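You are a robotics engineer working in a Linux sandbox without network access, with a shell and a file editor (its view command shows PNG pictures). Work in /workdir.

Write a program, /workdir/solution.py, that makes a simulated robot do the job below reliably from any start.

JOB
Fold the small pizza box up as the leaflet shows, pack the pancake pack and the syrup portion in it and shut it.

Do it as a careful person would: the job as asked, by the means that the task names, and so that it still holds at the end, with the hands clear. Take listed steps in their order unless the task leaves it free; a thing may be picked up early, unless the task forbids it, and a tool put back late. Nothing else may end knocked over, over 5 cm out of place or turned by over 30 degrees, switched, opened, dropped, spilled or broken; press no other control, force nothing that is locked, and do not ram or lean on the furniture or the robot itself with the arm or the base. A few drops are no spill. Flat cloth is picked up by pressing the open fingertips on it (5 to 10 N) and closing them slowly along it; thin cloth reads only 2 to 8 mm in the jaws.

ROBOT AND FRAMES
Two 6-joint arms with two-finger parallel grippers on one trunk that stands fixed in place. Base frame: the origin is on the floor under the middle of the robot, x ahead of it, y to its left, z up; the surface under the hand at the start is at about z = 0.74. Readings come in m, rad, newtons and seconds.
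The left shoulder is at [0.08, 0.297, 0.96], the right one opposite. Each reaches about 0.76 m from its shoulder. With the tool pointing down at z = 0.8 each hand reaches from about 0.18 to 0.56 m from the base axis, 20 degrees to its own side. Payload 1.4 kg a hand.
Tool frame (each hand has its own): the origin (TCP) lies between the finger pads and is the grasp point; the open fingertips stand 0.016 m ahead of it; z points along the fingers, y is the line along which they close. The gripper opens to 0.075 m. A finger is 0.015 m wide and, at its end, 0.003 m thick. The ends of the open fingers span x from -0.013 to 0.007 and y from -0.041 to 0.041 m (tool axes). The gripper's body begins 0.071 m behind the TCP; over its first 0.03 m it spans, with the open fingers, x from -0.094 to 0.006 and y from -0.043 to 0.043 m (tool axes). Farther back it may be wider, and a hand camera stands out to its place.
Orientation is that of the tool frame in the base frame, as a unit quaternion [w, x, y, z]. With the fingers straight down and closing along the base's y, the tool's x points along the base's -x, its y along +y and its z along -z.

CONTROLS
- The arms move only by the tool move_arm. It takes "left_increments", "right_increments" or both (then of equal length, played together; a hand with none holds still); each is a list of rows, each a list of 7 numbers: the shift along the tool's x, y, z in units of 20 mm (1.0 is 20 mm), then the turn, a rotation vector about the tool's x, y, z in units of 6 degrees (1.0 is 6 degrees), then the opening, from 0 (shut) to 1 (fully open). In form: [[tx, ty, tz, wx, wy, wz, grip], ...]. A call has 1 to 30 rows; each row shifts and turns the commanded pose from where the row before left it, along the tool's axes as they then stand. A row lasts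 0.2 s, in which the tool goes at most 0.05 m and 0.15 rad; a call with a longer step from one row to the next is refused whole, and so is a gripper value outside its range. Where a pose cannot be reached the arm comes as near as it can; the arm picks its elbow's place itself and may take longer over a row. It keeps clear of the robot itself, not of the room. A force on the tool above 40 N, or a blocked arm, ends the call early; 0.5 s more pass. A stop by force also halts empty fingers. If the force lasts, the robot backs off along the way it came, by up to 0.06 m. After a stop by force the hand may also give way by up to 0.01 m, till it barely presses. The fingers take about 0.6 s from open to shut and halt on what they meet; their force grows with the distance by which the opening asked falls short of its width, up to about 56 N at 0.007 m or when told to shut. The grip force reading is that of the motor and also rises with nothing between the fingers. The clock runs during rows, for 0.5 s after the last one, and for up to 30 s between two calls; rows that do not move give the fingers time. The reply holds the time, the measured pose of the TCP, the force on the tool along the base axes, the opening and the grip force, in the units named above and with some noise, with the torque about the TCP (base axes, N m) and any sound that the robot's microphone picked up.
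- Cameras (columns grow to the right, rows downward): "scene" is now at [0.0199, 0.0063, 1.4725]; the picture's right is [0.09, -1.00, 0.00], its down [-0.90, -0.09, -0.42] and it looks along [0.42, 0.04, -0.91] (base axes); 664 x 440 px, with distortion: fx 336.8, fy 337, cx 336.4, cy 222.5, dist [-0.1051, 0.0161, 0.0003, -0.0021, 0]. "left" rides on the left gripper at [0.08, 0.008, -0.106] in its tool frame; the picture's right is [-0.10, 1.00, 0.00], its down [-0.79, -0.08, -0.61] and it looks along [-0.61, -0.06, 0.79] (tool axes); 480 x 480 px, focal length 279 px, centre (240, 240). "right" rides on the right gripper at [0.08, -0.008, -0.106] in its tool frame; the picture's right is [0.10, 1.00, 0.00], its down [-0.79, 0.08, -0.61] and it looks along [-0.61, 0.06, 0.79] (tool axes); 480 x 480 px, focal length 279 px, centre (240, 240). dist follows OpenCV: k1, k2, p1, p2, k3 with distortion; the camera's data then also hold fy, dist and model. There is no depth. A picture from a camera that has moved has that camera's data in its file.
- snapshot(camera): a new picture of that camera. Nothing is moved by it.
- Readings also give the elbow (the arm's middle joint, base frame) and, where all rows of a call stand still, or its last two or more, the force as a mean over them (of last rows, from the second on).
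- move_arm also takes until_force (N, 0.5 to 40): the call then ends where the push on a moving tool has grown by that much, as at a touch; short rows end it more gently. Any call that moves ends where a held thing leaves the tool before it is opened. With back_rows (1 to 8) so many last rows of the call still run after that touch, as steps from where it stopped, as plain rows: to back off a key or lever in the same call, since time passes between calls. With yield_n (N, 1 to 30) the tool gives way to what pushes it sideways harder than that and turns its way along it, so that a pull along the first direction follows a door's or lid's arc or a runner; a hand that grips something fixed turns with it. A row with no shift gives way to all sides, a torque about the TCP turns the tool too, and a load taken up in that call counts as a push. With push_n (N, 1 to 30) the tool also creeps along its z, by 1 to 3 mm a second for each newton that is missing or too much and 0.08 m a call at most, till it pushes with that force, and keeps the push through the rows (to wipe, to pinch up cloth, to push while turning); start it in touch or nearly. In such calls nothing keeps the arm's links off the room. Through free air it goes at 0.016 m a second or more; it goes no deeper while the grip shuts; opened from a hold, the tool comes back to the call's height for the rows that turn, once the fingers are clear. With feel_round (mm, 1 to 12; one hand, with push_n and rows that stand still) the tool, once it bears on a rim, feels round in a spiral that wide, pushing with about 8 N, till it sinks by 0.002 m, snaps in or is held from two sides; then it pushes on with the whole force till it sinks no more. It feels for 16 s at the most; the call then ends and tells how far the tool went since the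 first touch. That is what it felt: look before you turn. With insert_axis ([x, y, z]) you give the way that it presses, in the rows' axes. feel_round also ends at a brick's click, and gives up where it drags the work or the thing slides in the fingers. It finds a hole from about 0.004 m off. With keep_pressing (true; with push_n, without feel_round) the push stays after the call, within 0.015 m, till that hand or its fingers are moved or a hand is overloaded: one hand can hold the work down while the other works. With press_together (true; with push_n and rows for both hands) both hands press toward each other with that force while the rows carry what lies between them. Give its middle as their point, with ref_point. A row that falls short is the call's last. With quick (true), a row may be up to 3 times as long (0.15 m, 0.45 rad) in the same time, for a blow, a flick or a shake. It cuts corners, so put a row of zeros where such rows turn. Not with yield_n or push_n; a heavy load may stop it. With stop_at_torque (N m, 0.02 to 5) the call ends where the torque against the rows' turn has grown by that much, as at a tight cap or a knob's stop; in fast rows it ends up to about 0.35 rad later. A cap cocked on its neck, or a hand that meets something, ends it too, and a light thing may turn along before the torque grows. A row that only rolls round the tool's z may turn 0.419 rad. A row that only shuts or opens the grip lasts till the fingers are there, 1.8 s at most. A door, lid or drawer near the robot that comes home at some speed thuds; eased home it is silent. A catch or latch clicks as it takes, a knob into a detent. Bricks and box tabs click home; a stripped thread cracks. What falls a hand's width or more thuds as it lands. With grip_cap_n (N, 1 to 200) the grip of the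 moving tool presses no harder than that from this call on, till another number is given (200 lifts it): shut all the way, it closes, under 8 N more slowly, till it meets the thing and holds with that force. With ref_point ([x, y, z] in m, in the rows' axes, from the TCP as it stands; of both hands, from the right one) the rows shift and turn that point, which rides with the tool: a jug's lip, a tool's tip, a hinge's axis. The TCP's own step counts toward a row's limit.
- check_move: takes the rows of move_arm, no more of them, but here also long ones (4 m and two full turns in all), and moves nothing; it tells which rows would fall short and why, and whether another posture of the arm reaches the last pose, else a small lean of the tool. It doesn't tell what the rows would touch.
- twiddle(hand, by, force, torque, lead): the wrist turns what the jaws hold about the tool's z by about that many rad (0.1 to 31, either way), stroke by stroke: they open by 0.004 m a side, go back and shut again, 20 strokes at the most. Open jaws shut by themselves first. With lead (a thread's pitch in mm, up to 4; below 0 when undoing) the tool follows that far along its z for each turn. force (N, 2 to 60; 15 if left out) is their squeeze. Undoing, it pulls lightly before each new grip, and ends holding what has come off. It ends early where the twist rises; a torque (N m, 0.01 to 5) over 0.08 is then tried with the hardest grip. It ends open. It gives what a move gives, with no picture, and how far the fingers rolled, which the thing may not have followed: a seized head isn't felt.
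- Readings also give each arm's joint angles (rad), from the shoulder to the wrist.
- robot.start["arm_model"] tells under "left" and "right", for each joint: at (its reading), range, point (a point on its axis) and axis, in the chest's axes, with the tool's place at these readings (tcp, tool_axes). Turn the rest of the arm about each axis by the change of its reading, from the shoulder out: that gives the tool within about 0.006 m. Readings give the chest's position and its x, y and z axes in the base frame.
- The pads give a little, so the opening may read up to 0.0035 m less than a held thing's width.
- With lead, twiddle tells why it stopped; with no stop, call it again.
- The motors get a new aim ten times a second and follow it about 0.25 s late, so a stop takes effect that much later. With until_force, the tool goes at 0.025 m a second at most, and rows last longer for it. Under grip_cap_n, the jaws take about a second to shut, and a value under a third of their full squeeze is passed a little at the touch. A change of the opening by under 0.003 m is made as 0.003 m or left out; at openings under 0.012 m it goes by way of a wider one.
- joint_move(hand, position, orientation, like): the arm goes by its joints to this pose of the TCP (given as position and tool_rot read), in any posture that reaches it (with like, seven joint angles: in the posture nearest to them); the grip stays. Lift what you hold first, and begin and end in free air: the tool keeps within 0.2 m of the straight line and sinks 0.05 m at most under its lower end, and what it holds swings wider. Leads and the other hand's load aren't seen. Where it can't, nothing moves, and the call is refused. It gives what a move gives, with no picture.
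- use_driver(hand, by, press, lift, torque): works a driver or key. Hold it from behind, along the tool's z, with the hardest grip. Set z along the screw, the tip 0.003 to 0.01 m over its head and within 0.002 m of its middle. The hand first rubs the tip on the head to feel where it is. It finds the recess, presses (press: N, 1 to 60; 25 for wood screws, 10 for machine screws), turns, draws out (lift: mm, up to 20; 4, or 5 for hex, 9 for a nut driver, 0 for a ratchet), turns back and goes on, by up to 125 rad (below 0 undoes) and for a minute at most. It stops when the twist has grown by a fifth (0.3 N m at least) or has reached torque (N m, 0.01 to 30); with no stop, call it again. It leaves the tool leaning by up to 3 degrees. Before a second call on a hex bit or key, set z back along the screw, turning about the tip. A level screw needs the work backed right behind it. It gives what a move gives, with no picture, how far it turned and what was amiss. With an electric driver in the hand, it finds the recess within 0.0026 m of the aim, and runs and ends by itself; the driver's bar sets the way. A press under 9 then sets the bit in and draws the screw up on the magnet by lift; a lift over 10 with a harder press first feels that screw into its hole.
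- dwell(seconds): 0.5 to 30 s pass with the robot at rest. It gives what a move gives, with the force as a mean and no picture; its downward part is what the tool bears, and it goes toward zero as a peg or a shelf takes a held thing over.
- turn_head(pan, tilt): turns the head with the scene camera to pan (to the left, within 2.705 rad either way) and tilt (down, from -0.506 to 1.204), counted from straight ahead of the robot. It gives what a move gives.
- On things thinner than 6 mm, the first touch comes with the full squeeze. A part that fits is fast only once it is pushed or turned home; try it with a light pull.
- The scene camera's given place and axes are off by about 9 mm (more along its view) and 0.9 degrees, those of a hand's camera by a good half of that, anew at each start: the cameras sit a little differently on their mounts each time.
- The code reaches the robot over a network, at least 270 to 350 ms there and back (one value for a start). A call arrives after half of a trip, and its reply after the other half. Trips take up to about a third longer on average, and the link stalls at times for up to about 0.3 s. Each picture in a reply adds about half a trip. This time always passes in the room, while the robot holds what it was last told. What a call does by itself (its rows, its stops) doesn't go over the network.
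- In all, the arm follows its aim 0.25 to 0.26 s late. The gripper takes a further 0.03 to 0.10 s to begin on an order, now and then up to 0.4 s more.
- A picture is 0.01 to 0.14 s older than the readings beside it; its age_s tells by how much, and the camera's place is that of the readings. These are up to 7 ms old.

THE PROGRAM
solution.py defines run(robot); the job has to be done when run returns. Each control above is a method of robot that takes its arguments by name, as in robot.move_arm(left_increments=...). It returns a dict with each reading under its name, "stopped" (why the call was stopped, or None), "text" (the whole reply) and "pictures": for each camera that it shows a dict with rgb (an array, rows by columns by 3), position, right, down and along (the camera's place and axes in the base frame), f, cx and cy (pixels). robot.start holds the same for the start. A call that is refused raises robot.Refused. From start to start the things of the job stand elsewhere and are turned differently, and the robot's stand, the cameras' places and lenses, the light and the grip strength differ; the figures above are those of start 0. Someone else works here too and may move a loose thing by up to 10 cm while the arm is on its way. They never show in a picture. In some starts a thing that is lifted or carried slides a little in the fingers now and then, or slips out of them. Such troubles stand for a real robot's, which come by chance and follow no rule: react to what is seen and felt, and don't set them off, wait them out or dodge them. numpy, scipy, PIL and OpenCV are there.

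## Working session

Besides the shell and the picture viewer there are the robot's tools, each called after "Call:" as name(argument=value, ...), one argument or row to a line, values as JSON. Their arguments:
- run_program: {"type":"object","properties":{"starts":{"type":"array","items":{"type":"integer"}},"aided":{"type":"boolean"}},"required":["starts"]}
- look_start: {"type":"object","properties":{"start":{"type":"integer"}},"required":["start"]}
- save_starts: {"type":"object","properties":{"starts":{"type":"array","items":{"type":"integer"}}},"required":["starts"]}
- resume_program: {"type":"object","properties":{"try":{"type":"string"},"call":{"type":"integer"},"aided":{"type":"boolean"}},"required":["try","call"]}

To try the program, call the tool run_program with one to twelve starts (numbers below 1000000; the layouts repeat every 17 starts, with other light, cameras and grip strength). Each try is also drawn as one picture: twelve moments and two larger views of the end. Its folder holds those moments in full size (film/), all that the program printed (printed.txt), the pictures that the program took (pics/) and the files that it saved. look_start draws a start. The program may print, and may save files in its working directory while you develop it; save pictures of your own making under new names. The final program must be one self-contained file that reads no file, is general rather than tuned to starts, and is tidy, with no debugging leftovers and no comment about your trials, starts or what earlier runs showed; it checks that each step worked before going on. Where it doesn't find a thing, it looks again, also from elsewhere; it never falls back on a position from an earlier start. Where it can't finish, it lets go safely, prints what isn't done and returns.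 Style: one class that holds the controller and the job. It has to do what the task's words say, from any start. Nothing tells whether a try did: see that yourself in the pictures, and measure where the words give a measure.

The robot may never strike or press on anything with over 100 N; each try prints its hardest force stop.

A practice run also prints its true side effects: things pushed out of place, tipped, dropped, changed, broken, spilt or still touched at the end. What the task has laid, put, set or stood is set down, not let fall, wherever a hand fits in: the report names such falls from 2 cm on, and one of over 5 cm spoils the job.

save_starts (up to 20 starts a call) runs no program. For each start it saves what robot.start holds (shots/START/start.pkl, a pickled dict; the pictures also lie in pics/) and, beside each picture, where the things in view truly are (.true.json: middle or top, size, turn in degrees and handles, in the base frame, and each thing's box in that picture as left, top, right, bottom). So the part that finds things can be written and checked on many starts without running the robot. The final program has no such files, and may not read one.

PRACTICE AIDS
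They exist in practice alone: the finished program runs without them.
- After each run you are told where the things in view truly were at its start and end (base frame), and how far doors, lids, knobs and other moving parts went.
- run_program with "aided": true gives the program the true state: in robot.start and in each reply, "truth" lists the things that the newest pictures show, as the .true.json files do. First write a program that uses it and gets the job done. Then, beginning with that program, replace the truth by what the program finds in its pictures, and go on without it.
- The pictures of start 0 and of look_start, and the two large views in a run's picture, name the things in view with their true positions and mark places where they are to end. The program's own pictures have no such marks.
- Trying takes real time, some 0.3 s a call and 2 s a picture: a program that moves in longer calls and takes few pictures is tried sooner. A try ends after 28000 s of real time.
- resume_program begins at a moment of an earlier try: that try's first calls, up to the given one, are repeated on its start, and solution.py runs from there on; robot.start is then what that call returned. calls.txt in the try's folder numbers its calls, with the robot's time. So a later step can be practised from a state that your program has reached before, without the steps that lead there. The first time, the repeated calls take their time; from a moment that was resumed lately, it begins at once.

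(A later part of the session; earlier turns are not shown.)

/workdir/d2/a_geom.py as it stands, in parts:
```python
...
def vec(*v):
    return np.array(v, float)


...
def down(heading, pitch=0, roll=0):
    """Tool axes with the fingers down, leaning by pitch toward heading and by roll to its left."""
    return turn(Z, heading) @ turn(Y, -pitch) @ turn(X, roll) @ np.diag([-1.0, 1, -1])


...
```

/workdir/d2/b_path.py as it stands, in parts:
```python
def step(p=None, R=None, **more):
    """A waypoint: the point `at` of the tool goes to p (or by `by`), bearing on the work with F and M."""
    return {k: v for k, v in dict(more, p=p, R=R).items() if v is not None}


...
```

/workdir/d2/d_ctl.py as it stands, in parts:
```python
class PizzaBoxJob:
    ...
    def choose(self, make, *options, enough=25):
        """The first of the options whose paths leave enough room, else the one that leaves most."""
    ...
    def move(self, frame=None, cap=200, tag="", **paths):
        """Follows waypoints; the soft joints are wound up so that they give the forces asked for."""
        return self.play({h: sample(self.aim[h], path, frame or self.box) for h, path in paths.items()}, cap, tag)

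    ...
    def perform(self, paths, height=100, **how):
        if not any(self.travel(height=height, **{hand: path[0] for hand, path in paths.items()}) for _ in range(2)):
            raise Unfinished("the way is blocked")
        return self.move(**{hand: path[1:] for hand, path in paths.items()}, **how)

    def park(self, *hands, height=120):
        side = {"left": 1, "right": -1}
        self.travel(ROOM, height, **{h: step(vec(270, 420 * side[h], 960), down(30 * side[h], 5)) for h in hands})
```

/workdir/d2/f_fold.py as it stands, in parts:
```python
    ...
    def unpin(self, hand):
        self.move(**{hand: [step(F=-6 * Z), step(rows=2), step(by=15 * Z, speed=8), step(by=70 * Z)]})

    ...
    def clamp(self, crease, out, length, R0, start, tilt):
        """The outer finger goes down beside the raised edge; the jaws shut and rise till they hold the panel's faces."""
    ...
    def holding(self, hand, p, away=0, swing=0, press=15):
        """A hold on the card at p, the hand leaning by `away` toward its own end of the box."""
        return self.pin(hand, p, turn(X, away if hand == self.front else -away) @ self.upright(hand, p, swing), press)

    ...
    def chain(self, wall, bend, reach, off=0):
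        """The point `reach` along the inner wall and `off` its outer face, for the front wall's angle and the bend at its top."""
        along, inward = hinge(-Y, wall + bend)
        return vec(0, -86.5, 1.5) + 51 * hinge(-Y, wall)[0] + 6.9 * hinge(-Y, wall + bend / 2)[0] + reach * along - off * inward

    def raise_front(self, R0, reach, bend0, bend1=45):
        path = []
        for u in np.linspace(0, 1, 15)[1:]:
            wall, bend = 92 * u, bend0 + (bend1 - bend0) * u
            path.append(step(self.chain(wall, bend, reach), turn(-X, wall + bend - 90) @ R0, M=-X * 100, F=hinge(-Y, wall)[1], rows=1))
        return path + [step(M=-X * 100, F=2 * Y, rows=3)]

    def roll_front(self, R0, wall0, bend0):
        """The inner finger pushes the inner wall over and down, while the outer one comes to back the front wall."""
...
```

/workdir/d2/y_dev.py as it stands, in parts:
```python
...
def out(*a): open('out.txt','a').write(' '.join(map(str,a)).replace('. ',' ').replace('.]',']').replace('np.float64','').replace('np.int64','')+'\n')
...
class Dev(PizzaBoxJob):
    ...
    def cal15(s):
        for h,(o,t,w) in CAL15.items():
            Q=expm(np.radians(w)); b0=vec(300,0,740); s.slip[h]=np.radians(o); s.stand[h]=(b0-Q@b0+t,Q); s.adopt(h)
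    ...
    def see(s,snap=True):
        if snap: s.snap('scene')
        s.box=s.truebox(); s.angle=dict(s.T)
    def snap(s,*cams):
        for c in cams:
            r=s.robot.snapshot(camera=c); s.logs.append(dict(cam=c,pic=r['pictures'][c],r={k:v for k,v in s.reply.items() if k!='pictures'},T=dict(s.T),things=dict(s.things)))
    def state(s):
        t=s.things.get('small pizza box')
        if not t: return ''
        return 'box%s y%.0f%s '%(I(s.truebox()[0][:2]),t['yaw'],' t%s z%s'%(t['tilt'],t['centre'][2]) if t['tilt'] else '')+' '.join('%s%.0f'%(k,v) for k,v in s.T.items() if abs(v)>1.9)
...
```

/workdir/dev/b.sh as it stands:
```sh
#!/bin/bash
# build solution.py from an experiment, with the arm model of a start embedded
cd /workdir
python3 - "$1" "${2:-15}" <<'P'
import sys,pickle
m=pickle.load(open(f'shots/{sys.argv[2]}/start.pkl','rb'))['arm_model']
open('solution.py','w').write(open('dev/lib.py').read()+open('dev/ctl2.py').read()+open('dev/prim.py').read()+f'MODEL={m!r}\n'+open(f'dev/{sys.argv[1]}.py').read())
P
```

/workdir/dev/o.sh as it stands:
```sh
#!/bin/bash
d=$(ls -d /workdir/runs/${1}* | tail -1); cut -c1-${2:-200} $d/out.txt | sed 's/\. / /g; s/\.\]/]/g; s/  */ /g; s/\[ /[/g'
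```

```bash
cd /workdir; cat d2/a_geom.py d2/b_path.py d2/d_ctl.py
```

```text
"""Folds a small pizza box, packs it and shuts it. Lengths are in mm, angles in degrees unless named rad."""
import itertools

import cv2
import numpy as np
from scipy.spatial.transform import Rotation

X, Y, Z = np.eye(3)
TABLE = 740.0


def vec(*v):
    return np.array(v, float)


def unit(v):
    return v / (np.linalg.norm(v, axis=-1, keepdims=True) + 1e-12)


def expm(rad):
    return Rotation.from_rotvec(rad).as_matrix()


def logm(R):
    return Rotation.from_matrix(R).as_rotvec()


def turn(axis, deg):
    return expm(np.multiply.outer(np.radians(deg), axis))


def wrap(deg):
    return (deg + 180) % 360 - 180


def down(heading, pitch=0, roll=0):
    """Tool axes with the fingers down, leaning by pitch toward heading and by roll to its left."""
    return turn(Z, heading) @ turn(Y, -pitch) @ turn(X, roll) @ np.diag([-1.0, 1, -1])


def apply(R, v):
    return (R @ v[..., None])[..., 0]


# ---- The arms. Joint angles are counted from: upper arm upright, forearm and tool straight ahead.
FOOT = {"left": vec(60, 300, 960), "right": vec(60, -300, 960)}
SHOULDER, UPPER, FORE, WRIST = vec(20, 0, 0), vec(0, 0, 264), vec(245, 0, 60), vec(74, 0, 0)
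HAND = vec(44, 0, 182.3)  # from the wrist to between the fingertips, in tool axes
TIP = vec(0, 0, 16)  # from the TCP to the same place
TOOL_AHEAD = np.array([[0.0, 0, 1], [0, 1, 0], [-1, 0, 0]])
LIMITS = np.radians([[-145, -88, -88, -88, -88, -118], [145, 118, 85, 88, 88, 118]])
STIFFNESS = vec(80, 80, 80, 10, 10, 10) * 1000  # N mm per rad
# Spheres round the arm: link (upper arm, forearm, wrist, hand from the fingertips), centre, radius.
HULL = np.array([
    (0, 0, 0, 60, 45), (0, 0, 0, 160, 42), (0, 0, 0, 264, 50),
    (1, 32, 0, 54, 38), (1, 113, 0, 56, 40), (1, 173, 0, 60, 34), (1, 245, 0, 66, 46),
    (2, 34, 0, 10, 34), (2, 68, 0, 70, 34), (2, 74, 0, 0, 36),
    (3, -46, 0, -150, 35), (3, -48, 0, -112, 32), (3, -90, 30, -104, 18), (3, -90, -30, -104, 18),
    (3, -45, 32, -102, 15), (3, -45, -32, -102, 15), (3, -5, 32, -100, 13), (3, -5, -32, -100, 13),
    (3, 88, 0, -131, 25), (3, 40, 0, -142, 12), (3, -20, 0, -68, 20)], float)


def forward(hand, q):
    """Places and axes of the four links, and the joints' points and axes, for joint angles q (rad)."""
    about = lambda axis, i: expm(q[..., i, None] * axis)
    trunk = about(Z, 0)
    upper = trunk @ about(Y, 1)
    fore = upper @ about(Y, 2)
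    wrist = fore @ about(Y, 3)
    tool = wrist @ about(Z, 4) @ about(X, 5) @ TOOL_AHEAD
    p1 = FOOT[hand] + trunk @ SHOULDER
    p2 = p1 + upper @ UPPER
    p3 = p2 + fore @ FORE
    p4 = p3 + wrist @ WRIST
    links = [(p1, upper), (p2, fore), (p3, wrist), (p4 + tool @ HAND, tool)]
    points = np.stack([FOOT[hand] + 0 * p1, p1, p2, p3, p4, p4], -2)
    axes = np.stack([trunk[..., 2]] + [trunk[..., 1]] * 3 + [wrist[..., 2], tool[..., 2]], -2)
    return links, points, axes


def inverse(hand, p, R):
    """Joint angles (rad) for a fingertip pose, and how many mm the stretched arm has to spare."""
    w = p - R @ HAND - FOOT[hand]
    q1 = np.arctan2(w[..., 1], w[..., 0])
    M = expm(-q1[..., None] * Z) @ R @ TOOL_AHEAD.T
    pitch = np.arctan2(-M[..., 2, 0], M[..., 0, 0])
    r = np.hypot(w[..., 0], w[..., 1]) - SHOULDER[0] - WRIST[0] * np.cos(pitch)
    z = w[..., 2] + WRIST[0] * np.sin(pitch)
    a, b, d = UPPER[2], np.linalg.norm(FORE), np.hypot(r, z)
    q2 = np.arctan2(r, z) - np.arccos(np.clip((a * a + d * d - b * b) / (2 * a * d), -1, 1))
    q3 = np.arccos(np.clip((d * d - a * a - b * b) / (2 * a * b), -1, 1)) - np.arctan2(FORE[0], FORE[2])
    q5, q6 = np.arcsin(np.clip(M[..., 1, 0], -1, 1)), np.arctan2(-M[..., 1, 2], M[..., 1, 1])
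    return np.stack([q1, q2, q3, pitch - q2 - q3, q5, q6], -1), a + b - d


def hull(hand, q):
    links = forward(hand, q)[0]
    return np.stack([links[int(s[0])][0] + links[int(s[0])][1] @ s[1:4] for s in HULL], -2)


def step(p=None, R=None, **more):
    """A waypoint: the point `at` of the tool goes to p (or by `by`), bearing on the work with F and M."""
    return {k: v for k, v in dict(more, p=p, R=R).items() if v is not None}


def sample(start, steps, frame):
    """Rows (fingertip place, axes, wrench, opening) in the room for waypoints given in a frame."""
    origin, axes = frame
    p, R, wrench, width = start
    rows = []
    for s in steps:
        at = np.asarray(s.get("at", (0, 0, 0)), float)
        R1 = axes @ s["R"] if "R" in s else R
        a = p + R @ at
        b = origin + axes @ s["p"] if "p" in s else a + axes @ s.get("by", 0 * X)
        force = axes @ s.get("F", 0 * X)
        wrench1 = np.r_[force, np.cross(R1 @ at, force) + axes @ s.get("M", 0 * X)]
        width, spin = s.get("width", width), logm(R.T @ R1)
        n = s.get("rows") or int(np.ceil(max(1, np.linalg.norm(b - a) / s.get("speed", 40), np.linalg.norm(spin) / 0.12,
                                             np.linalg.norm(force - wrench[:3]) / 4)))
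        share = np.arange(1, n + 1)[:, None] / n
        for u, Q in zip(share, R @ expm(share * spin)):
            rows.append((a + (b - a) * u - Q @ at, Q, wrench + (wrench1 - wrench) * u, width))
        p, R, wrench, width = rows[-1]
    return rows


def hinge(out, angle):
    """Direction along a panel that has risen by angle from pointing `out`, and its upper face's normal."""
    c, s = np.cos(np.radians(angle)), np.sin(np.radians(angle))
    return out * c + Z * s, Z * c - out * s


ROOM = (0 * X, np.eye(3))
HANDS = ("left", "right")
OPEN = 75.0


class Unfinished(Exception):
    pass


class PizzaBoxJob:
    def __init__(self, robot):
        self.robot, self.reply = robot, robot.start
        self.slip = {h: np.zeros(6) for h in HANDS}  # true less read joint angles
        self.stand = {h: ROOM for h in HANDS}  # where each arm truly stands
        self.leaflet = None
        self.box, self.angle = ROOM, {}
        self.command, self.aim = {}, {}
        for hand in HANDS:
            self.adopt(hand)

    # ---- Moving the arms

    def read(self, hand):
        w, *xyz = self.reply[hand + "_tool_rot"]
        R = Rotation.from_quat([*xyz, w]).as_matrix()
        return 1000 * vec(*self.reply[hand + "_position"]) + R @ TIP, R

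    def width(self, hand):
        return 1000 * self.reply[hand + "_grip_width"]

    def pose(self, hand):
        """Where the fingertips truly are."""
        p, R = forward(hand, inverse(hand, *self.read(hand))[0] + self.slip[hand])[0][3]
        t, Q = self.stand[hand]
        return t + Q @ p, Q @ R

    def adopt(self, hand):
        width = self.aim[hand][3] if hand in self.aim else min(OPEN, self.width(hand))
        self.command[hand] = self.read(hand)
        self.aim[hand] = (*self.pose(hand), np.zeros(6), width)

    def joints(self, hand, p, R):
        t, Q = self.stand[hand]
        return inverse(hand, (p - t) @ Q, Q.T @ R)

    def margin(self, rows, parts=False):
        """The least room, in mm, that these rows leave to the limits of the arms and to what stands around."""
        room, balls, radius = {}, {}, HULL[:, 4]
        n = max(map(len, rows.values()))
        for hand in HANDS:
            mine = rows.get(hand, [self.aim[hand]])
            q, spare = self.joints(hand, np.array([r[0] for r in mine]), np.array([r[1] for r in mine]))
            b = hull(hand, q)
            balls[hand] = b[np.minimum(np.arange(n), len(b) - 1)]
            if hand not in rows:
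                continue
            q = q - self.slip[hand]
            room[hand, "reach"] = 3 * spare.min()
            room[hand, "joints"] = 150 * np.minimum(q - LIMITS[0], LIMITS[1] - q).min()
            room[hand, "table"] = (b[..., 2] - TABLE - radius)[:, :-1].min()
            room[hand, "plate"] = (np.hypot(np.maximum(b[..., 0] - 156, 0), np.maximum(b[..., 2] - 865, 0)) - radius)[:, 3:].min()
            if self.leaflet:
                origin, axes, size = self.leaflet
                room[hand, "leaflet"] = (np.linalg.norm(np.maximum(np.abs((b - origin) @ axes) - size, 0), axis=-1) - radius).min()
        gaps = np.linalg.norm(balls["left"][:, :, None] - balls["right"][:, None], axis=-1)
        room["arms"] = (gaps - radius - radius[:, None]).min()
        return room if parts else min(room.values())

    def rehearse(self, paths):
        """The margin of paths in the box's frame, each from its own first waypoint."""
        rows = {}
        for hand, path in paths.items():
            first = sample(self.aim[hand], [dict(path[0], rows=1)], self.box)
            rows[hand] = first + sample(first[0], path[1:], self.box)
        return self.margin(rows)

    def choose(self, make, *options, enough=25):
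        """The first of the options whose paths leave enough room, else the one that leaves most."""
        best = None
        for option in itertools.product(*options):
            room = self.rehearse(make(*option))
            if best is None or room > best[0]:
                best = room, option
            if room >= enough:
                break
        self.note("choose", best)
        return best[1]

    def move(self, frame=None, cap=200, tag="", **paths):
        """Follows waypoints; the soft joints are wound up so that they give the forces asked for."""
        return self.play({h: sample(self.aim[h], path, frame or self.box) for h, path in paths.items()}, cap, tag)

    def play(self, rows, cap=200, tag=""):
        self.audit(rows)
        if self.margin(rows) < -15:
            raise Unfinished("there is no room for the next move")
        n, goals = max(map(len, rows.values())), {}
        for hand, mine in rows.items():
            p, R, wrench, width = map(np.array, zip(*mine + mine[-1:] * (n - len(mine))))
            q = self.joints(hand, p, R)[0]
            (*_, (tip, _)), points, axes = forward(hand, q)
            torque = apply(np.cross(axes, tip[:, None] - points), wrench[:, :3]) + apply(axes, wrench[:, 3:])
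            q = np.clip(q - self.slip[hand] + torque / STIFFNESS, *LIMITS)
            goals[hand] = list(zip(*forward(hand, q)[0][3], width))
            self.aim[hand] = mine[-1]
        table = {hand: [] for hand in rows}
        for i in range(n):
            legs = {}
            for hand in rows:
                (p0, R0), (p1, R1, _) = self.command[hand], goals[hand][i]
                legs[hand] = p1 - R1 @ TIP - p0 + R0 @ TIP, logm(R0.T @ R1)
            k = 1 + int(max(max(np.linalg.norm(d) / 48, np.linalg.norm(w) / 0.145) for d, w in legs.values()))
            for hand, (d, w) in legs.items():
                for j in range(k):
                    shift = (self.command[hand][1] @ expm(w * j / k)).T @ d / k
                    table[hand].append([*map(float, np.r_[shift / 20, np.degrees(w) / k / 6, goals[hand][i][2] / OPEN])])
                self.command[hand] = goals[hand][i][:2]
        for i in range(0, len(table[hand]), 30):
            self.reply = self.robot.move_arm(grip_cap_n=cap, **{h + "_increments": t[i:i + 30] for h, t in table.items()})
            halted = self.reply["stopped"] or any("out of reach" in key for key in self.reply)
            if halted:
                break
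        self.show(rows, tag, halted)
        if halted:
            for hand in rows:
                self.adopt(hand)
                self.unsure.add(hand)
        return not halted

    unsure = set()

    def reseat(self, hand):
        """After a stop the command's whereabouts are lost; a move by the joints in free air sets it anew."""
        p, R = self.read(hand)
        p = p + 10 * Z
        *xyz, w = Rotation.from_matrix(R).as_quat()
        self.reply = self.robot.joint_move(hand=hand, position=((p - R @ TIP) / 1000).tolist(), orientation=[w, *xyz],
                                           like=self.reply[hand + "_joint angles"])
        self.adopt(hand)
        self.command[hand] = p, R
        self.unsure.discard(hand)

    def travel(self, frame=None, height=100, **goals):
        """Goes through free air to a waypoint: up to the height, across by the joints, and down."""
        rows = {}
        for hand, goal in goals.items():
            if hand in self.unsure:
                self.move(ROOM, **{hand: [step(by=Z * max(10, TABLE + height - self.aim[hand][0][2]))]})
                self.reseat(hand)
            start = self.aim[hand]
            end = sample(start, [dict(goal, rows=1)], frame or self.box)[0]
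            rise = [step(by=Z * max(0, TABLE + height - start[0][2]))]
            up = sample(start, rise, ROOM)
            over = end[0] + Z * max(0, TABLE + height - end[0][2])
            q0, q1 = self.joints(hand, *up[-1][:2])[0], self.joints(hand, over, end[1])[0]
            n = 1 + int(max(np.abs(q1 - q0).max() / 0.11, np.linalg.norm(over - up[-1][0]) / 40))
            t, Q = self.stand[hand]
            across = [(t + Q @ p, Q @ R, np.zeros(6), end[3]) for p, R in zip(*forward(hand, np.linspace(q0, q1, n + 1)[1:])[0][3])]
            across = [(p + Z * max(0, TABLE + height - p[2]), *rest) for p, *rest in across]
            rows[hand] = up + across + sample(across[-1], [step(end[0], end[1], speed=25)], ROOM)
        return self.play(rows, tag="travel")

    def perform(self, paths, height=100, **how):
        if not any(self.travel(height=height, **{hand: path[0] for hand, path in paths.items()}) for _ in range(2)):
            raise Unfinished("the way is blocked")
        return self.move(**{hand: path[1:] for hand, path in paths.items()}, **how)

    def park(self, *hands, height=120):
        side = {"left": 1, "right": -1}
        self.travel(ROOM, height, **{h: step(vec(270, 420 * side[h], 960), down(30 * side[h], 5)) for h in hands})
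```

```bash
cd /workdir; cat d2/f_fold.py d2/y_dev.py d2/e1.py d2/e3.py d2/e4.py d2/b.sh d2/o.sh d2/m.py
```

```text
    # ---- Shifting the flat blank

    def upright(self, hand, p, swing=0):
        """Tool axes, in the box's frame, that reach the point p of that frame in comfort."""
        origin, axes = self.box
        v = origin + axes @ p - FOOT[hand]
        return axes.T @ down(np.degrees(np.arctan2(v[1], v[0])) + swing, np.clip((np.hypot(*v[:2]) - 300) * 0.1 + 10, 0, 32))

    def carried(self, start, centre, yaw):
        """Waypoints that slide the box, held rigidly by the hand at `start`, to a new place on the table."""
        origin, axes = self.box
        spin = wrap(yaw - np.degrees(np.arctan2(axes[1, 0], axes[0, 0])))
        shift = (vec(*centre, TABLE) - origin) @ axes
        n = 2 + int(max(abs(spin) / 3, np.linalg.norm(shift) / 12))
        return [step(shift * u + turn(Z, spin * u) @ start["p"], turn(Z, spin * u) @ start["R"], F=-2 * Z, rows=1)
                for u in np.linspace(0, 1, n)[1:]]

    def pin(self, hand, p, R, press=15):
        """Shut fingertips come down on the card and hold it on the table."""
        return [step(p + 70 * Z, R, width=0), step(p + 12 * Z, speed=25), step(p, speed=5), step(F=-6 * Z), step(F=-press * Z)]

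    def unpin(self, hand):
        self.move(**{hand: [step(F=-6 * Z), step(rows=2), step(by=15 * Z, speed=8), step(by=70 * Z)]})

    front, back = "left", "right"

    # ---- Folding a panel about a crease that lies on the table

    def prise(self, hand, crease, out, length, R0, start, end):
        """One finger pins the card inside the crease, the other nips the panel's edge and the hand rolls it up."""
        axis, inner = np.cross(out, Z), -np.sign(R0[:, 1] @ out) * Y / 2
        inset, press = 14, 20
        pin, force = crease - inset * out + 3 * Z, -4 * out - press * Z
        above = max(0, length * np.sin(np.radians(start)) - 3)

        def nip(angle):
            edge = inset * out + length * hinge(out, angle)[0] - 3 * Z
            span = np.linalg.norm(edge)
            return np.degrees(np.arctan2(edge[2], edge @ out) - np.arcsin(above / span)), np.sqrt(span ** 2 - above ** 2)

        flat = turn(axis, -2) @ R0
        plant = [step(pin + 40 * Z, flat, width=OPEN, at=inner * OPEN), step(pin + 10 * Z, at=inner * OPEN, speed=15),
                 step(pin, at=inner * OPEN, speed=5), step(F=-6 * Z, at=inner * 60), step(F=-press * Z, at=inner * 55)]
        shut = [step(pin, F=force, at=inner * nip(start)[1], width=0, rows=6)]
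        roll = []
        for angle in np.arange(end, start + 2, -5)[::-1]:
            tilt, span = nip(angle)
            ease = np.clip(angle / 35, 0, 1)
            roll.append(step(pin, turn(axis, tilt) @ R0, F=force + ease * (3 * out + 5 * Z), M=axis * min(150, 10 * (angle - start)), at=inner * span, rows=2))
        leave = [step(pin, F=-0.6 * press * Z, at=inner * OPEN, width=OPEN, rows=3), step(pin, flat, F=-5 * Z, at=inner * OPEN),
                 step(), step(by=14 * Z, speed=10)]
        return plant, shut + roll, leave

    def clamp(self, crease, out, length, R0, start, tilt):
        """The outer finger goes down beside the raised edge; the jaws shut and rise till they hold the panel's faces."""
        axis, outer = np.cross(out, Z), np.sign(R0[:, 1] @ out) * Y / 2
        along = -hinge(out, 90 - tilt)[0]
        edge = lambda angle: crease + 1.5 * Z + length * hinge(out, angle)[0] - 1.5 * hinge(out, angle)[1]
        depth = min(22, (edge(start)[2] - 2) / -along[2])
        span = lambda angle: (3 + depth * np.cos(np.radians(angle + tilt))) / np.sin(np.radians(angle + tilt))
        wide, tip = min(OPEN, span(start) + 22), edge(start) + depth * along
        path = [step(tip + 12 * out + 45 * Z, turn(axis, -tilt) @ R0, width=wide, at=outer * wide),
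                step(tip + 12 * out + 8 * Z, at=outer * wide, speed=15), step(tip + 11 * out, at=outer * wide, speed=5),
                step(tip, at=outer * span(start), width=span(start), rows=4)]
        for angle in np.linspace(start, 90 - tilt, 12)[1:]:
            path.append(step(edge(angle) + depth * along, at=outer * span(angle), width=span(angle) * (span(angle) > 12),
                             F=-3 * Z, M=axis * min(150, 7 * (angle - start)), rows=1))
        return path + [step(F=-3 * Z, M=axis * 150, width=0, rows=4)], length - depth

    def swing(self, crease, out, radius, R0, start, end, moment=150):
        """Turns a panel that is held by its faces about its crease."""
        axis = np.cross(out, Z)
        return [step(crease + 1.5 * Z + radius * hinge(out, a)[0], turn(axis, a - 90) @ R0, F=-3 * Z, M=axis * moment, rows=1)
                for a in np.linspace(start, end, int(abs(end - start) / 6) + 2)[1:]]

    # ---- The ears

    def twist(self, foot, up, along, inward, radius, depth, flip, lean, start, end, moment):
        """Takes a flap from the end of its crease and twists it. The flap points `along` at 0 and `inward` at 90."""
        axis = np.cross(along, inward)
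        fingers = -up * np.cos(np.radians(lean)) - along * np.sin(np.radians(lean))
        R0 = np.c_[np.cross(flip * inward, fingers), flip * inward, fingers]
        held = lambda a, **more: step(foot + turn(axis, a) @ along * radius, turn(axis, a) @ R0, **more)
        first = held(start)
        take = [step(first["p"] - first["R"][:, 2] * (depth + 15), first["R"], width=36), dict(first, speed=15), step(width=0, rows=4)]
        fold = [held(a, M=axis * min(moment, moment * (a - start) / 30), rows=1) for a in np.linspace(start, end, int((end - start) / 6) + 2)[1:]]
        rest = max(start, 0.6 * end)
        leave = [held(a, rows=1) for a in np.linspace(end, rest, int((end - rest) / 6) + 2)[1:]]
        return take, fold + [step(M=axis * moment, rows=3)], leave + [step(width=26, rows=3), step(by=-leave[-1]["R"][:, 2] * (depth + 15), speed=20)]

    def fold_ear(self, side, end):
        name = ("R" if side > 0 else "L") + ("B" if end > 0 else "F")
        hand = self.back if end > 0 else self.front
        for attempt in range(4):
            self.see(False)
            if self.angle[name] > 62:
                return
            up, inward = hinge(side * X, min(84, self.angle[name[0] + "S"] + 3))
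            foot = vec(81.5 * side, 83.2 * end, 1.5) + 24 * up
            parts = lambda top, lean, flip: self.twist(foot, up, end * Y, inward, 38, 25, flip, lean, self.angle[name], top, 60)
            option = self.choose(lambda *o: {hand: sum(parts(*o), [])}, (140, 128, 105, 85, 65), (0, 15, -15), (1, -1), enough=12)
            take, fold, leave = parts(*option)
            self.perform({hand: take + fold}, height=80, tag="twist")
            self.move(tag="leave", **{hand: leave})

    def holding(self, hand, p, away=0, swing=0, press=15):
        """A hold on the card at p, the hand leaning by `away` toward its own end of the box."""
        return self.pin(hand, p, turn(X, away if hand == self.front else -away) @ self.upright(hand, p, swing), press)

    def hold(self, hand, p):
        make = lambda swing: {hand: self.holding(hand, p, 0, swing)}
        self.perform(make(*self.choose(make, (0, -30, 30))), tag="hold")

    # ---- The front wall

    def chain(self, wall, bend, reach, off=0):
        """The point `reach` along the inner wall and `off` its outer face, for the front wall's angle and the bend at its top."""
        along, inward = hinge(-Y, wall + bend)
        return vec(0, -86.5, 1.5) + 51 * hinge(-Y, wall)[0] + 6.9 * hinge(-Y, wall + bend / 2)[0] + reach * along - off * inward

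    def raise_front(self, R0, reach, bend0, bend1=45):
        path = []
        for u in np.linspace(0, 1, 15)[1:]:
            wall, bend = 92 * u, bend0 + (bend1 - bend0) * u
            path.append(step(self.chain(wall, bend, reach), turn(-X, wall + bend - 90) @ R0, M=-X * 100, F=hinge(-Y, wall)[1], rows=1))
        return path + [step(M=-X * 100, F=2 * Y, rows=3)]

    def roll_front(self, R0, wall0, bend0):
        """The inner finger pushes the inner wall over and down, while the outer one comes to back the front wall."""
        inner = np.sign(R0[:, 1] @ Y) * Y / 2
        start = self.chain(wall0, bend0, 30, 18)
        path = [step(start + vec(0, -15, 45), turn(X, 25) @ R0, width=46, at=inner * 46), step(start, at=inner * 46, speed=15)]
        for u in np.linspace(0, 1, 8):
            wall, bend = wall0 + (90 - wall0) * u, bend0 + (max(60, bend0) - bend0) * u
            path.append(step(self.chain(wall, bend, 30, 4), at=inner * 46, F=2.5 * u * hinge(-Y, wall + bend)[1], rows=1))
        for bend in np.arange(70, 151, 8):
            tip, tilt = self.chain(90, bend, 30, 2), np.interp(bend, (95, 150), (25, 5))
            width = max((tip[1] + 87) / np.cos(np.radians(tilt)), np.interp(bend, (75, 95), (46, 0)))
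            path.append(step(tip, turn(X, tilt) @ R0, at=inner * width, width=width, F=-Z * np.interp(bend, (70, 90, 150), (5, 6, 4)), rows=2))
        return path, [step(vec(0, -83, 20), R0, width=0, F=-3 * Z, rows=5), step(F=-3 * Z, rows=3)]

import pickle
np.set_printoptions(precision=0,suppress=True,linewidth=200)
SHORT={'right side':'RS','left side':'LS','right front ear':'RF','left front ear':'LF','right back ear':'RB','left back ear':'LB','front wall':'FW','wall top':'WT','inner wall':'IW','back wall':'BW','lid':'LID','right lid wing':'RW','left lid wing':'LW','lid flap':'FL'}
def out(*a): open('out.txt','a').write(' '.join(map(str,a)).replace('. ',' ').replace('.]',']').replace('np.float64','').replace('np.int64','')+'\n')
def I(v): return '['+' '.join(str(int(round(x))) for x in v)+']'
CAL15={'left':([1.7,0.4,0.6,0.7,-2.2,-0.7],[1.5,-.3,-.2],[.1,-.1,-.7]),'right':([1.9,-1.1,1.6,-6.1,-0.7,3.0],[-8.9,-6.6,.1],[0,-.1,-1.8])}
class Dev(PizzaBoxJob):
    def __init__(s,robot):
        s.logs=[]; s.T={}; s.things={}; s.ncall=0
        class Rb:
            start=robot.start; Refused=robot.Refused
            def __getattr__(_,k):
                def f(**a):
                    r=getattr(robot,k)(**a); s.ncall+=1; s.absorb(r); return r
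                return f
        s.absorb(robot.start)
        PizzaBoxJob.__init__(s,Rb())
    def cal15(s):
        for h,(o,t,w) in CAL15.items():
            Q=expm(np.radians(w)); b0=vec(300,0,740); s.slip[h]=np.radians(o); s.stand[h]=(b0-Q@b0+t,Q); s.adopt(h)
    def absorb(s,r):
        for t in r.get('truth') or []:
            n=t['name'].replace('small pizza box ',''); s.things[n]=t
            if n in SHORT: s.T[SHORT[n]]=t['now']
    def truebox(s):
        t=s.things['small pizza box']; return vec(t['centre'][0]*1000,t['centre'][1]*1000,TABLE),turn(Z,t['yaw'])
    def see(s,snap=True):
        if snap: s.snap('scene')
        s.box=s.truebox(); s.angle=dict(s.T)
    def snap(s,*cams):
        for c in cams:
            r=s.robot.snapshot(camera=c); s.logs.append(dict(cam=c,pic=r['pictures'][c],r={k:v for k,v in s.reply.items() if k!='pictures'},T=dict(s.T),things=dict(s.things)))
    def state(s):
        t=s.things.get('small pizza box')
        if not t: return ''
        return 'box%s y%.0f%s '%(I(s.truebox()[0][:2]),t['yaw'],' t%s z%s'%(t['tilt'],t['centre'][2]) if t['tilt'] else '')+' '.join('%s%.0f'%(k,v) for k,v in s.T.items() if abs(v)>1.9)
    def note(s,*a): out('  #',*a)
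    def audit(s,rows):
        m=s.margin(rows,True); bad={('%s %s'%(k[0][0],k[1]) if k!='arms' else k):int(v) for k,v in m.items() if v<10}
        if bad: out('  tight',bad)
    def show(s,rows,tag,halted):
        r=s.reply; s.logs.append(dict(tag=tag,cmd=dict(s.command),aim=dict(s.aim),r={k:v for k,v in r.items() if k!='pictures'}))
        if tag in('','travel') and not halted: return
        o='%s[%d]'%(tag,s.ncall); c,B=s.box
        for h in rows:
            p,R=s.pose(h); o+=' %s%s e%s F%s'%(h[0],I((p-c)@B),I((p-s.aim[h][0])@B),I(-vec(*r[h+'_ft_force'])@B))
            if s.width(h)>.5: o+=' w%.0f/%.0f'%(s.width(h),r[h+'_finger_force'])
            e=np.degrees(logm(R@s.aim[h][1].T))@B
            if abs(e).max()>2.5: o+=' r'+I(e)
        ex=[(k[:25],str(r[k])[:70]) for k in r if k not in s.robot.start and not any(w in k for w in('allow','mean','so far'))]
        out(o,'|',s.state(),ex or '')
    def save(s): pickle.dump(s.logs,open('log.pkl','wb'))
def run(robot):
    j=Dev(robot)
    try: experiment(j)
    except Unfinished as e: out('UNFINISHED',e)
    finally: j.save()
def experiment(j):
    j.cal15(); j.see()
    j.carry((400,70),148); j.park('left'); j.see(); out(j.state())
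    for sg,name in ((1,'RS'),(-1,'LS')):
        h='right'; u=X*sg
        def whole(y,lean):
            o=vec(sg*81.5,y,0); R0=down(-90,lean)
            return {h:sum(j.prise(h,o,u,51,R0,10,56),[])+j.clamp(o,u,51,R0,22,20)[0]+j.swing(o,u,31,R0,70,152)}
        y,lean=j.choose(whole,(0,40,-40),(20,28,12)); o=vec(sg*81.5,y,0); R0=down(-90,lean)
        for k in range(4):
            a=max(0,j.angle[name])
            if a>19: break
            plant,roll,leave=j.prise(h,o,u,51,R0,a,min(62,2*a+36))
            j.perform({h:plant},height=40 if k else 100); j.move(cap=14,tag='roll',**{h:roll}); j.move(tag='free',**{h:leave}); j.see(False)
        path,r=j.clamp(o,u,51,R0,j.angle[name],20)
        j.perform({h:path},height=40,tag='clamp')
        top=150 if sg>0 else 130
        j.move(tag='turn',**{h:j.swing(o,u,r,R0,70,top)})
        if sg<0:
            for k in range(3): j.reply=j.robot.dwell(seconds=10); j.show({h:0},'dwell',0)
        j.move(tag='back',**{h:j.swing(o,u,r,R0,top,100,0)})
        j.move(tag='open',**{h:[step(width=50,rows=3),step(by=60*Z)]})
        for k in range(2): j.reply=j.robot.dwell(seconds=15); j.show({h:0},'dwell',0)
        j.see()
def experiment(j):
    j.cal15(); j.see(); h='right'
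    R0=down(-90,25); o=vec(81.5,30,0); a=j.angle['RS']; g=step(o+1.5*Z+31*hinge(X,a)[0],turn(np.cross(X,Z),a-90)@R0)
    j.perform({h:[step(g['p']+60*hinge(X,a)[0],g['R'],width=40),dict(g,speed=15),step(width=0,rows=5)]},tag='grip')
    j.move(tag='shift',**{h:j.carried(g,(390,50),172)+[step(rows=2)]})
    j.move(tag='open',**{h:[step(width=40,rows=3),step(by=60*Z)]}); j.see()
    j.hold('right',vec(0,120,3))
    for side in (1,-1): j.see(False); j.fold_ear(side,-1)
    j.unpin('right'); j.hold('left',vec(0,-110,3)); j.see()
    for side in (1,-1): j.see(False); j.fold_ear(side,1)
    j.unpin('left'); j.park('left','right'); j.see(); out(j.state())
def experiment(j):
    j.cal15(); j.see()
    j.hold('left',vec(0,-110,3))
    for side in (1,-1): j.fold_ear(side,1)
    j.unpin('left'); j.park('right'); j.see(); out(j.state())
    h='left'; o=vec(0,-141,0); u=-Y; R0=down(180,15)
    for k in range(4):
        a=max(0,j.angle['IW']+j.angle['WT'])
        if a>17: break
        plant,roll,leave=j.prise(h,o,u,52,R0,a,min(62,2*a+40))
        j.perform({h:plant},height=40 if k else 100); j.move(cap=14,tag='roll',**{h:roll}); j.move(tag='free',**{h:leave}); j.see(False)
    path,r=j.clamp(o,u,52,R0,a,30)
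    j.perform({h:path},height=40,tag='clamp')
    up=j.raise_front(R0,r-3.4,60)
    make=lambda y,away,swing:{'right':j.holding('right',vec(0,y,3),away,swing,18),h:up}
    opt=j.choose(make,(60,72),(0,15,30),(0,30,-30),enough=20)
    j.perform({'right':make(*opt)['right']},tag='hold')
    j.move(tag='up',**{h:up[:7]}); j.move(tag='up',**{h:up[7:]}); j.snap('scene')
    j.move(tag='back',**{h:[step(j.chain(60,35,r-3.4),turn(-X,5)@R0,rows=6),step(width=50,rows=3),step(by=45*Z)]}); j.see(False)
    a,b=j.roll_front(R0,j.angle['FW'],j.angle['IW']+j.angle['WT'])
    j.perform({h:a[:10]},tag='push')
    for i in range(10,len(a),3): j.move(tag='over',**{h:a[i:i+3]})
    j.snap('left')
    j.move(tag='click',**{h:b})
    j.move(tag='off',**{h:[step(width=40,rows=3),step(by=70*Z)]})
    j.unpin('right'); j.snap('left','right'); j.park('left','right'); j.see(); out(j.state())
#!/bin/bash
cd /workdir; cat d2/[a-y]_*.py d2/$1.py > solution.py; python3 -c "import ast;ast.parse(open('solution.py').read())"
#!/bin/bash
d=$(ls -d /workdir/runs/* | tail -1); [ -n "$1" ] && d=$(ls -d /workdir/runs/${1}* | tail -1); echo $d; cut -c1-${2:-220} $d/out.txt
import sys,glob,cv2,numpy as np
# montage of a run's pictures: m.py run [pattern] [cols] [height]
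d=sorted(glob.glob(f'/workdir/runs/{sys.argv[1]}*'))[-1]; pats=(sys.argv[2] if len(sys.argv)>2 else '').split(',')
fs=[f for f in sorted(glob.glob(d+'/pics/*.png')) if any(p in f.split('/')[-1] for p in pats)]; cols=int(sys.argv[3]) if len(sys.argv)>3 else 4; H=int(sys.argv[4]) if len(sys.argv)>4 else 360
ims=[]
for f in fs:
    im=cv2.imread(f)
    if im.shape[1]>500: im=im[20:400,140:520]
    im=cv2.resize(im,(H,H),interpolation=cv2.INTER_CUBIC if H>im.shape[0] else cv2.INTER_AREA); cv2.putText(im,f.split('/')[-1][:-4],(4,14),0,.5,(0,255,255),1); ims.append(im)
ims+=[0*ims[0]]*(-len(ims)%cols)
cv2.imwrite('/workdir/tmp/a.png',np.vstack([np.hstack(ims[i:i+cols]) for i in range(0,len(ims),cols)]))
```

```bash
cd /workdir; d2/o.sh 028; cat runs/028_start15/calls.txt | tail -25 | cut -c1-160; cat shots/15/pics/*scene*.true.json | head -c 3500; ls shots/15 shots/15/pics runs/028_start15
```

```text
/workdir/runs/028_start15
  # choose ((77.4333128398954), (0,))
hold[3] l[6 -111 0] e[6 -1 -3] F[-1 -1 -11] | box[389 56] y172 LF71 LS77 RF71 RS75 
  # choose ((18.634234584577836), (85, -15, -1))
twist[5] r[44 91 40] e[-6 5 7] F[-1 -4 -4] w3/58 | box[396 58] y176 t1 z0.743 LF71 LS77 RB79 RF70 RS66 
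leave[6] r[70 102 67] e[-3 1 0] F[0 0 1] w26/0 | box[396 59] y176 LF71 LS77 RB40 RF70 RS67 
  # choose ((37.15857784618332), (105, 0, 1))
twist[8] r[54 72 40] e[-2 -2 3] F[0 0 0] w2/58 | box[396 60] y176 LF71 LS77 RB105 RF70 RS70 
leave[9] r[72 101 73] e[1 1 -1] F[0 1 1] w26/0 | box[396 60] y176 LF71 LS77 RB54 RF70 RS70 
  # choose ((37.60061024665083), (105, 0, 1))
twist[11] r[53 72 38] e[-1 -1 3] F[-1 1 0] w2/58 | box[395 60] y176 LF71 LS77 RB105 RF70 RS71 
leave[12] r[68 101 72] e[0 0 -1] F[0 1 2] w26/0 | box[395 60] y176 LF71 LS77 RB58 RF70 RS71 
  # choose ((38.37625104866942), (105, 0, 1))
twist[14] r[52 72 37] e[-1 -2 2] F[0 1 0] w2/58 | box[395 60] y175 LF71 LS77 RB105 RF70 RS72 
leave[15] r[66 100 72] e[-1 0 0] F[1 0 -1] w26/0 | box[395 60] y175 LF71 LS77 RB59 RF70 RS72 
  # choose ((15.202098305900458), (105, 15, 1))
  tight {'r joints': 4}
twist[17] r[-46 68 36] e[4 -5 5] F[-1 0 -1] w2/58 | box[394 61] y175 LF71 LS80 RB59 LB104 RF70 RS72 
leave[18] r[-50 103 69] e[0 -2 -1] F[-3 -3 1] w26/0 | box[394 61] y175 LF71 LS77 RB59 LB54 RF70 RS72 
  # choose ((44.71440126113508), (105, 15, 1))
twist[20] r[-52 70 36] e[-3 -4 5] F[-1 2 -1] w2/58 | box[394 61] y175 LF71 LS79 RB59 LB104 RF70 RS72 
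leave[21] r[-49 106 69] e[1 1 -2] F[0 0 1] w26/0 | box[394 61] y175 LF71 LS77 RB59 LB57 RF70 RS72 
  # choose ((44.714401261135215), (105, 15, 1))
twist[23] r[-53 69 35] e[-4 -4 4] F[1 2 -1] w2/58 | box[394 61] y175 LF71 LS79 RB59 LB104 RF70 RS72 
leave[24] r[-48 103 70] e[1 -2 -1] F[-4 -2 1] w26/0 | box[394 61] y175 LF71 LS77 RB59 LB59 RF70 RS72 
  # choose ((44.714401261135215), (105, 15, 1))
twist[26] r[-53 70 35] e[-4 -4 4] F[1 3 -1] w2/58 | box[394 61] y175 LF71 LS79 RB59 LB104 RF70 RS72 
leave[27] r[-49 105 69] e[0 0 -1] F[-1 0 1] w26/0 | box[394 61] y175 LF71 LS77 RB59 LB60 RF70 RS72 
box[394 61] y175 LF71 LS77 RB59 LB60 RF70 RS72
roll[33] l[8 -162 14] e[8 -8 -4] F[0 4 -10] w45/10 | box[394 61] y175 LF71 LS77 WT10 RB59 LB59 RF70 IW24 RS72 
free[34] l[1 -165 16] e[1 -1 1] F[0 -1 1] w75/0 | box[394 57] y175 LF69 LS77 RB59 LB59 RF70 IW6 RS72 
roll[37] l[7 -159 16] e[7 -8 -5] F[0 4 -11] w44/9 | box[393 57] y175 LF69 LS77 WT8 RB59 LB59 RF70 IW39 RS72 
free[38] l[1 -166 18] e[1 -1 2] F[1 0 0] w75/0 | box[393 55] y175 LF68 LS77 RB59 LB59 RF70 IW14 RS72 
roll[41] l[7 -158 17] e[7 -9 -4] F[-1 4 -11] w43/10 | box[393 56] y175 LF68 LS77 WT6 RB59 LB59 RF70 IW52 RS72 
free[42] l[1 -166 17] e[1 -2 2] F[0 0 1] w75/0 | box[393 52] y175 LF68 LS77 RB59 LB59 RF70 IW23 RS72 
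clamp[44] l[2 -157 32] e[2 -1 4] F[0 0 -5] w2/58 | box[391 40] y174 LF68 LS77 WT7 RB59 LB59 RF70 IW48 RS72 
  # choose ((-28.84624872245579), (72, 30, 0))
  tight {'r table': 5}
hold[46] r[1 78 2] e[1 6 -1] F[-1 -2 -22] | box[391 39] y174 LF68 LS77 WT8 RB59 LB59 RF70 IW48 RS72 
up[47] l[0 -117 75] e[0 3 3] F[0 2 0] w2/58 | box[391 40] y174 LF68 FW34 LS77 WT12 RB59 LB59 RF70 IW50 RS72 
  tight {'arms': -28}
UNFINISHED there is no room for the next move
90 367.4 s move_arm
91 371.2 s move_arm
92 372.8 s move_arm
93 377.9 s move_arm
94 381.8 s move_arm
95 384.5 s move_arm
96 388.2 s move_arm
97 388.6 s snapshot
98 390.9 s move_arm
99 393.7 s move_arm
100 399.0 s move_arm
101 402.2 s move_arm
102 403.7 s move_arm
103 406.6 s move_arm
104 412.3 s move_arm
105 415.7 s move_arm
106 417.3 s move_arm
107 420.2 s move_arm
108 426.8 s move_arm
109 430.3 s move_arm
110 432.6 s move_arm
111 438.3 s move_arm
112 442.6 s move_arm
113 445.8 s move_arm
114 448.1 s move_arm
{"time_s": 0.0, "things": [{"name": "small pizza box", "centre": [0.366, 0.077, 0.741], "size": [0.163, 0.173, 0.003], "yaw": -177.0, "tilt": 0, "foot_top_z": [0.74, 0.743], "box": [294, 188, 369, 252]}, {"name": "pancake pack", "centre": [0.451, 0.386, 0.751], "size": [0.115, 0.052, 0.022], "yaw": 76.0, "tilt": 0, "foot_top_z": [0.74, 0.762], "box": [202, 161, 248, 192]}, {"name": "small pizza box inside", "top": [0.366, 0.075, 0.743], "size": [0.136, 0.136], "yaw": -177.0}, {"name": "syrup portion", "centre": [0.339, -0.407, 0.749], "size": [0.048, 0.048, 0.018], "yaw": 131.0, "tilt": 0, "foot_top_z": [0.74, 0.758], "box": [516, 241, 536, 260]}, {"name": "small pizza box lid flap", "centre": [0.384, -0.244, 0.741], "handles": [[0.385, -0.258, 0.741]], "moves": "turns", "axis": [-1.0, -0.06, 0.0], "pivot": [0.383, -0.223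, 0.741], "now": 0.0, "shut_open": [90.0, 0.0], "box": [450, 203, 470, 255]}, {"name": "small pizza box right lid wing", "centre": [0.282, -0.151, 0.741], "handles": [[0.267, -0.164, 0.741]], "moves": "turns", "axis": [-0.06, 1.0, 0.0], "pivot": [0.301, -0.147, 0.741], "now": 0.0, "shut_open": [90.0, 0.0], "box": [390, 252, 451, 274]}, {"name": "small pizza box inner wall", "centre": [0.356, 0.246, 0.741], "handles": [[0.355, 0.263, 0.741]], "moves": "turns", "axis": [1.0, 0.06, 0.0], "pivot": [0.357, 0.221, 0.741], "now": -0.0, "shut_open": [90.0, 0.0], "box": [252, 187, 281, 243]}, {"name": "small pizza box wall top", "centre": [0.358, 0.218, 0.741], "moves": "turns", "axis": [1.0, 0.06, 0.0], "pivot": [0.358, 0.214, 0.741], "now": -0.0, "shut_open": [90.0, 0.0], "box": [272, 188, 284, 243]}, {"name": "small pizza box lid", "centre": [0.378, -0.142, 0.741], "moves": "turns", "axis": [-1.0, -0.06, 0.0], "pivot": [0.373, -0.061, 0.741], "now": 0.0, "shut_open": [90.0, 0.0], "box": [387, 196, 454, 258]}, {"name": "small pizza box right front ear", "centre": [0.252, 0.183, 0.741], "handles": [[0.255, 0.206, 0.741]], "moves": "turns", "axis": [1.0, 0.06, 0.0], "pivot": [0.253, 0.154, 0.741], "now": -0.0, "shut_open": [90.0, 0.0], "box": [269, 245, 295, 265]}, {"name": "small pizza box front wall", "centre": [0.359, 0.189, 0.741], "moves": "turns", "axis": [1.0, 0.06, 0.0], "pivot": [0.361, 0.163, 0.741], "now": -0.0, "shut_open": [90.0, 0.0], "box": [274, 187, 303, 247]}, {"name": "small pizza box left lid wing", "centre": [0.475, -0.14, 0.741], "handles": [[0.491, -0.151, 0.741]], "moves": "turns", "axis": [0.06, -1.0, 0.0], "pivot": [0.455, -0.138, 0.741], "now": 0.0, "shut_open": [90.0, 0.0], "box": [391, 183, 447, 200]}]}runs/028_start15:
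calls.txt
film
film.png
log.pkl
out.txt
pics
printed.txt
solution.py

shots/15:
pics
start.pkl

shots/15/pics:
000_left.json
000_left.png
000_left.true.json
000_right.json
000_right.png
000_right.true.json
000_scene.json
000_scene.png
000_scene.true.json
```

View /workdir/start0/pics/000_scene.png

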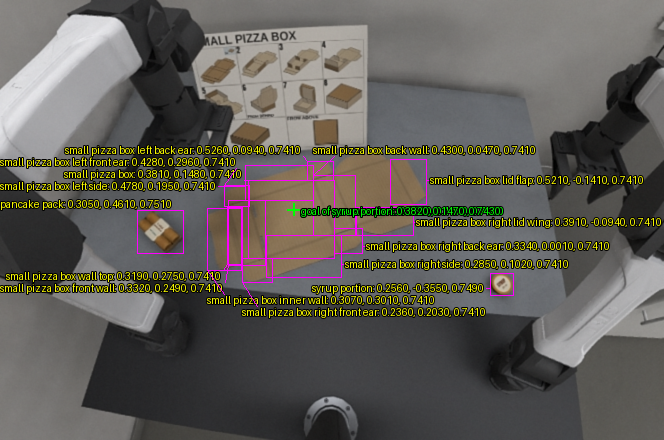

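```bash
cd /workdir; cat > d2/e5.py <<'E'
def experiment(j):
    j.cal15(); j.unsure={'left','right'}; j.see()
    h='left'; o=vec(0,-141,0); u=-Y; R0=down(180,15); a=max(0,j.angle['IW']+j.angle['WT'])
    path,r=j.clamp(o,u,52,R0,a,30)
    up=j.raise_front(R0,r-3.4,60,25)
    make=lambda y,away,swing:{'right':j.holding('right',vec(0,y,3),away,swing,18),h:up}
    opt=j.choose(make,(60,72),(0,15,25),(0,30,-30),enough=15)
    j.perform({'right':make(*opt)['right']},tag='hold'); j.see(False)
    j.perform({h:path},height=40,tag='clamp')
    j.move(tag='up',**{h:up[:7]}); j.move(tag='up',**{h:up[7:]}); j.snap('scene')
    j.move(tag='back',**{h:[step(j.chain(60,30,r-3.4),R0,rows=6),step(width=50,rows=3),step(by=45*Z)]}); j.see(False)
    a,b=j.roll_front(R0,j.angle['FW'],j.angle['IW']+j.angle['WT'])
    j.perform({h:a[:10]},tag='push')
    for i in range(10,len(a),3): j.move(tag='over',**{h:a[i:i+3]})
    j.snap('left','scene')
    j.move(tag='click',**{h:b})
    j.move(tag='off',**{h:[step(width=40,rows=3),step(by=70*Z)]})
    j.unpin('right'); j.snap('left','right'); j.park('left','right'); j.see(); out(j.state())
E
d2/b.sh e5
```

```text
(no output)
```

Call:
resume_program(
  try="028_start15",
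  call=109,
  aided=true,
)

```text
start 15: the program ran to its end; ended at 489 s after 30 calls; force stops 1, the hardest at 40 N; side effects: none; picture: runs/029_start15/film.png
truly, at the start (base frame, m): small pizza box middle [0.366, 0.077, 0.741], turned -177.0 degrees; pancake pack middle [0.451, 0.386, 0.751], turned 76.0 degrees; small pizza box inside top [0.366, 0.075, 0.743], turned -177.0 degrees; syrup portion middle [0.339, -0.407, 0.749], turned 131.0 degrees; small pizza box lid flap middle [0.384, -0.244, 0.741], turned to 0.0 degrees (shut 90.0, open 0.0); small pizza box right lid wing middle [0.282, -0.151, 0.741], turned to 0.0 degrees (shut 90.0, open 0.0); small pizza box inner wall middle [0.356, 0.246, 0.741], turned to -0.0 degrees (shut 90.0, open 0.0); small pizza box wall top middle [0.358, 0.218, 0.741], turned to -0.0 degrees (shut 90.0, open 0.0); small pizza box lid middle [0.378, -0.142, 0.741], turned to 0.0 degrees (shut 90.0, open 0.0); small pizza box right front ear middle [0.252, 0.183, 0.741], turned to -0.0 degrees (shut 90.0, open 0.0); small pizza box front wall middle [0.359, 0.189, 0.741], turned to -0.0 degrees (shut 90.0, open 0.0); small pizza box left lid wing middle [0.475, -0.14, 0.741], turned to 0.0 degrees (shut 90.0, open 0.0)
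truly, at the end (base frame, m): small pizza box middle [0.389, 0.004, 0.742], turned 177.0 degrees; pancake pack middle [0.451, 0.386, 0.751], turned 76.0 degrees; small pizza box inside top [0.389, 0.002, 0.743], turned 177.0 degrees; syrup portion middle [0.339, -0.407, 0.749], turned 131.0 degrees; small pizza box lid flap middle [0.369, -0.317, 0.742], turned to 0.0 degrees (shut 90.0, open 0.0); small pizza box right lid wing middle [0.278, -0.212, 0.742], turned to 0.1 degrees (shut 90.0, open 0.0); small pizza box lid middle [0.375, -0.215, 0.741], turned to 0.0 degrees (shut 90.0, open 0.0); small pizza box left lid wing middle [0.472, -0.224, 0.742], turned to 0.4 degrees (shut 90.0, open 0.0); small pizza box inner wall middle [0.399, 0.169, 0.757], turned to 33.4 degrees (shut 90.0, open 0.0); small pizza box right front ear middle [0.331, 0.101, 0.774], turned to 69.3 degrees (shut 90.0, open 0.0); small pizza box wall top middle [0.397, 0.145, 0.742], turned to 0.1 degrees (shut 90.0, open 0.0); small pizza box right back ear middle [0.317, -0.09, 0.773], turned to 58.2 degrees (shut 90.0, open 0.0); small pizza box back wall middle [0.382, -0.108, 0.742], turned to -0.0 degrees (shut 90.0, open 0.0); small pizza box front wall middle [0.395, 0.116, 0.742], turned to 0.9 degrees (shut 90.0, open 0.0); small pizza box left back ear middle [0.446, -0.098, 0.772], turned to 58.6 degrees (shut 90.0, open 0.0); small pizza box left front ear middle [0.455, 0.094, 0.773], turned to 67.8 degrees (shut 90.0, open 0.0)
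truly, parts that move: small pizza box lid flap turns from 90 (shut) to 0 (open) degrees: 0 at the start, 0 to 0 on the way, 0 at the end; small pizza box right lid wing turns from 90 (shut) to 0 (open) degrees: 0 at the start, 0 to 0.1 on the way, 0.1 at the end; small pizza box inner wall turns from 90 (shut) to 0 (open) degrees: -0 at the start, -0 to 67.2 on the way, 33.4 at the end; small pizza box wall top turns from 90 (shut) to 0 (open) degrees: -0 at the start, -1.4 to 13.8 on the way, 0.1 at the end; small pizza box lid turns from 90 (shut) to 0 (open) degrees: 0 at the start, -0.6 to 0.3 on the way, 0 at the end; small pizza box right front ear turns from 90 (shut) to 0 (open) degrees: -0 at the start, -0 to 70.6 on the way, 69.3 at the end; small pizza box front wall turns from 90 (shut) to 0 (open) degrees: -0 at the start, -0.1 to 14.7 on the way, 0.9 at the end; small pizza box left lid wing turns from 90 (shut) to 0 (open) degrees: 0 at the start, 0 to 0.5 on the way, 0.4 at the end
```

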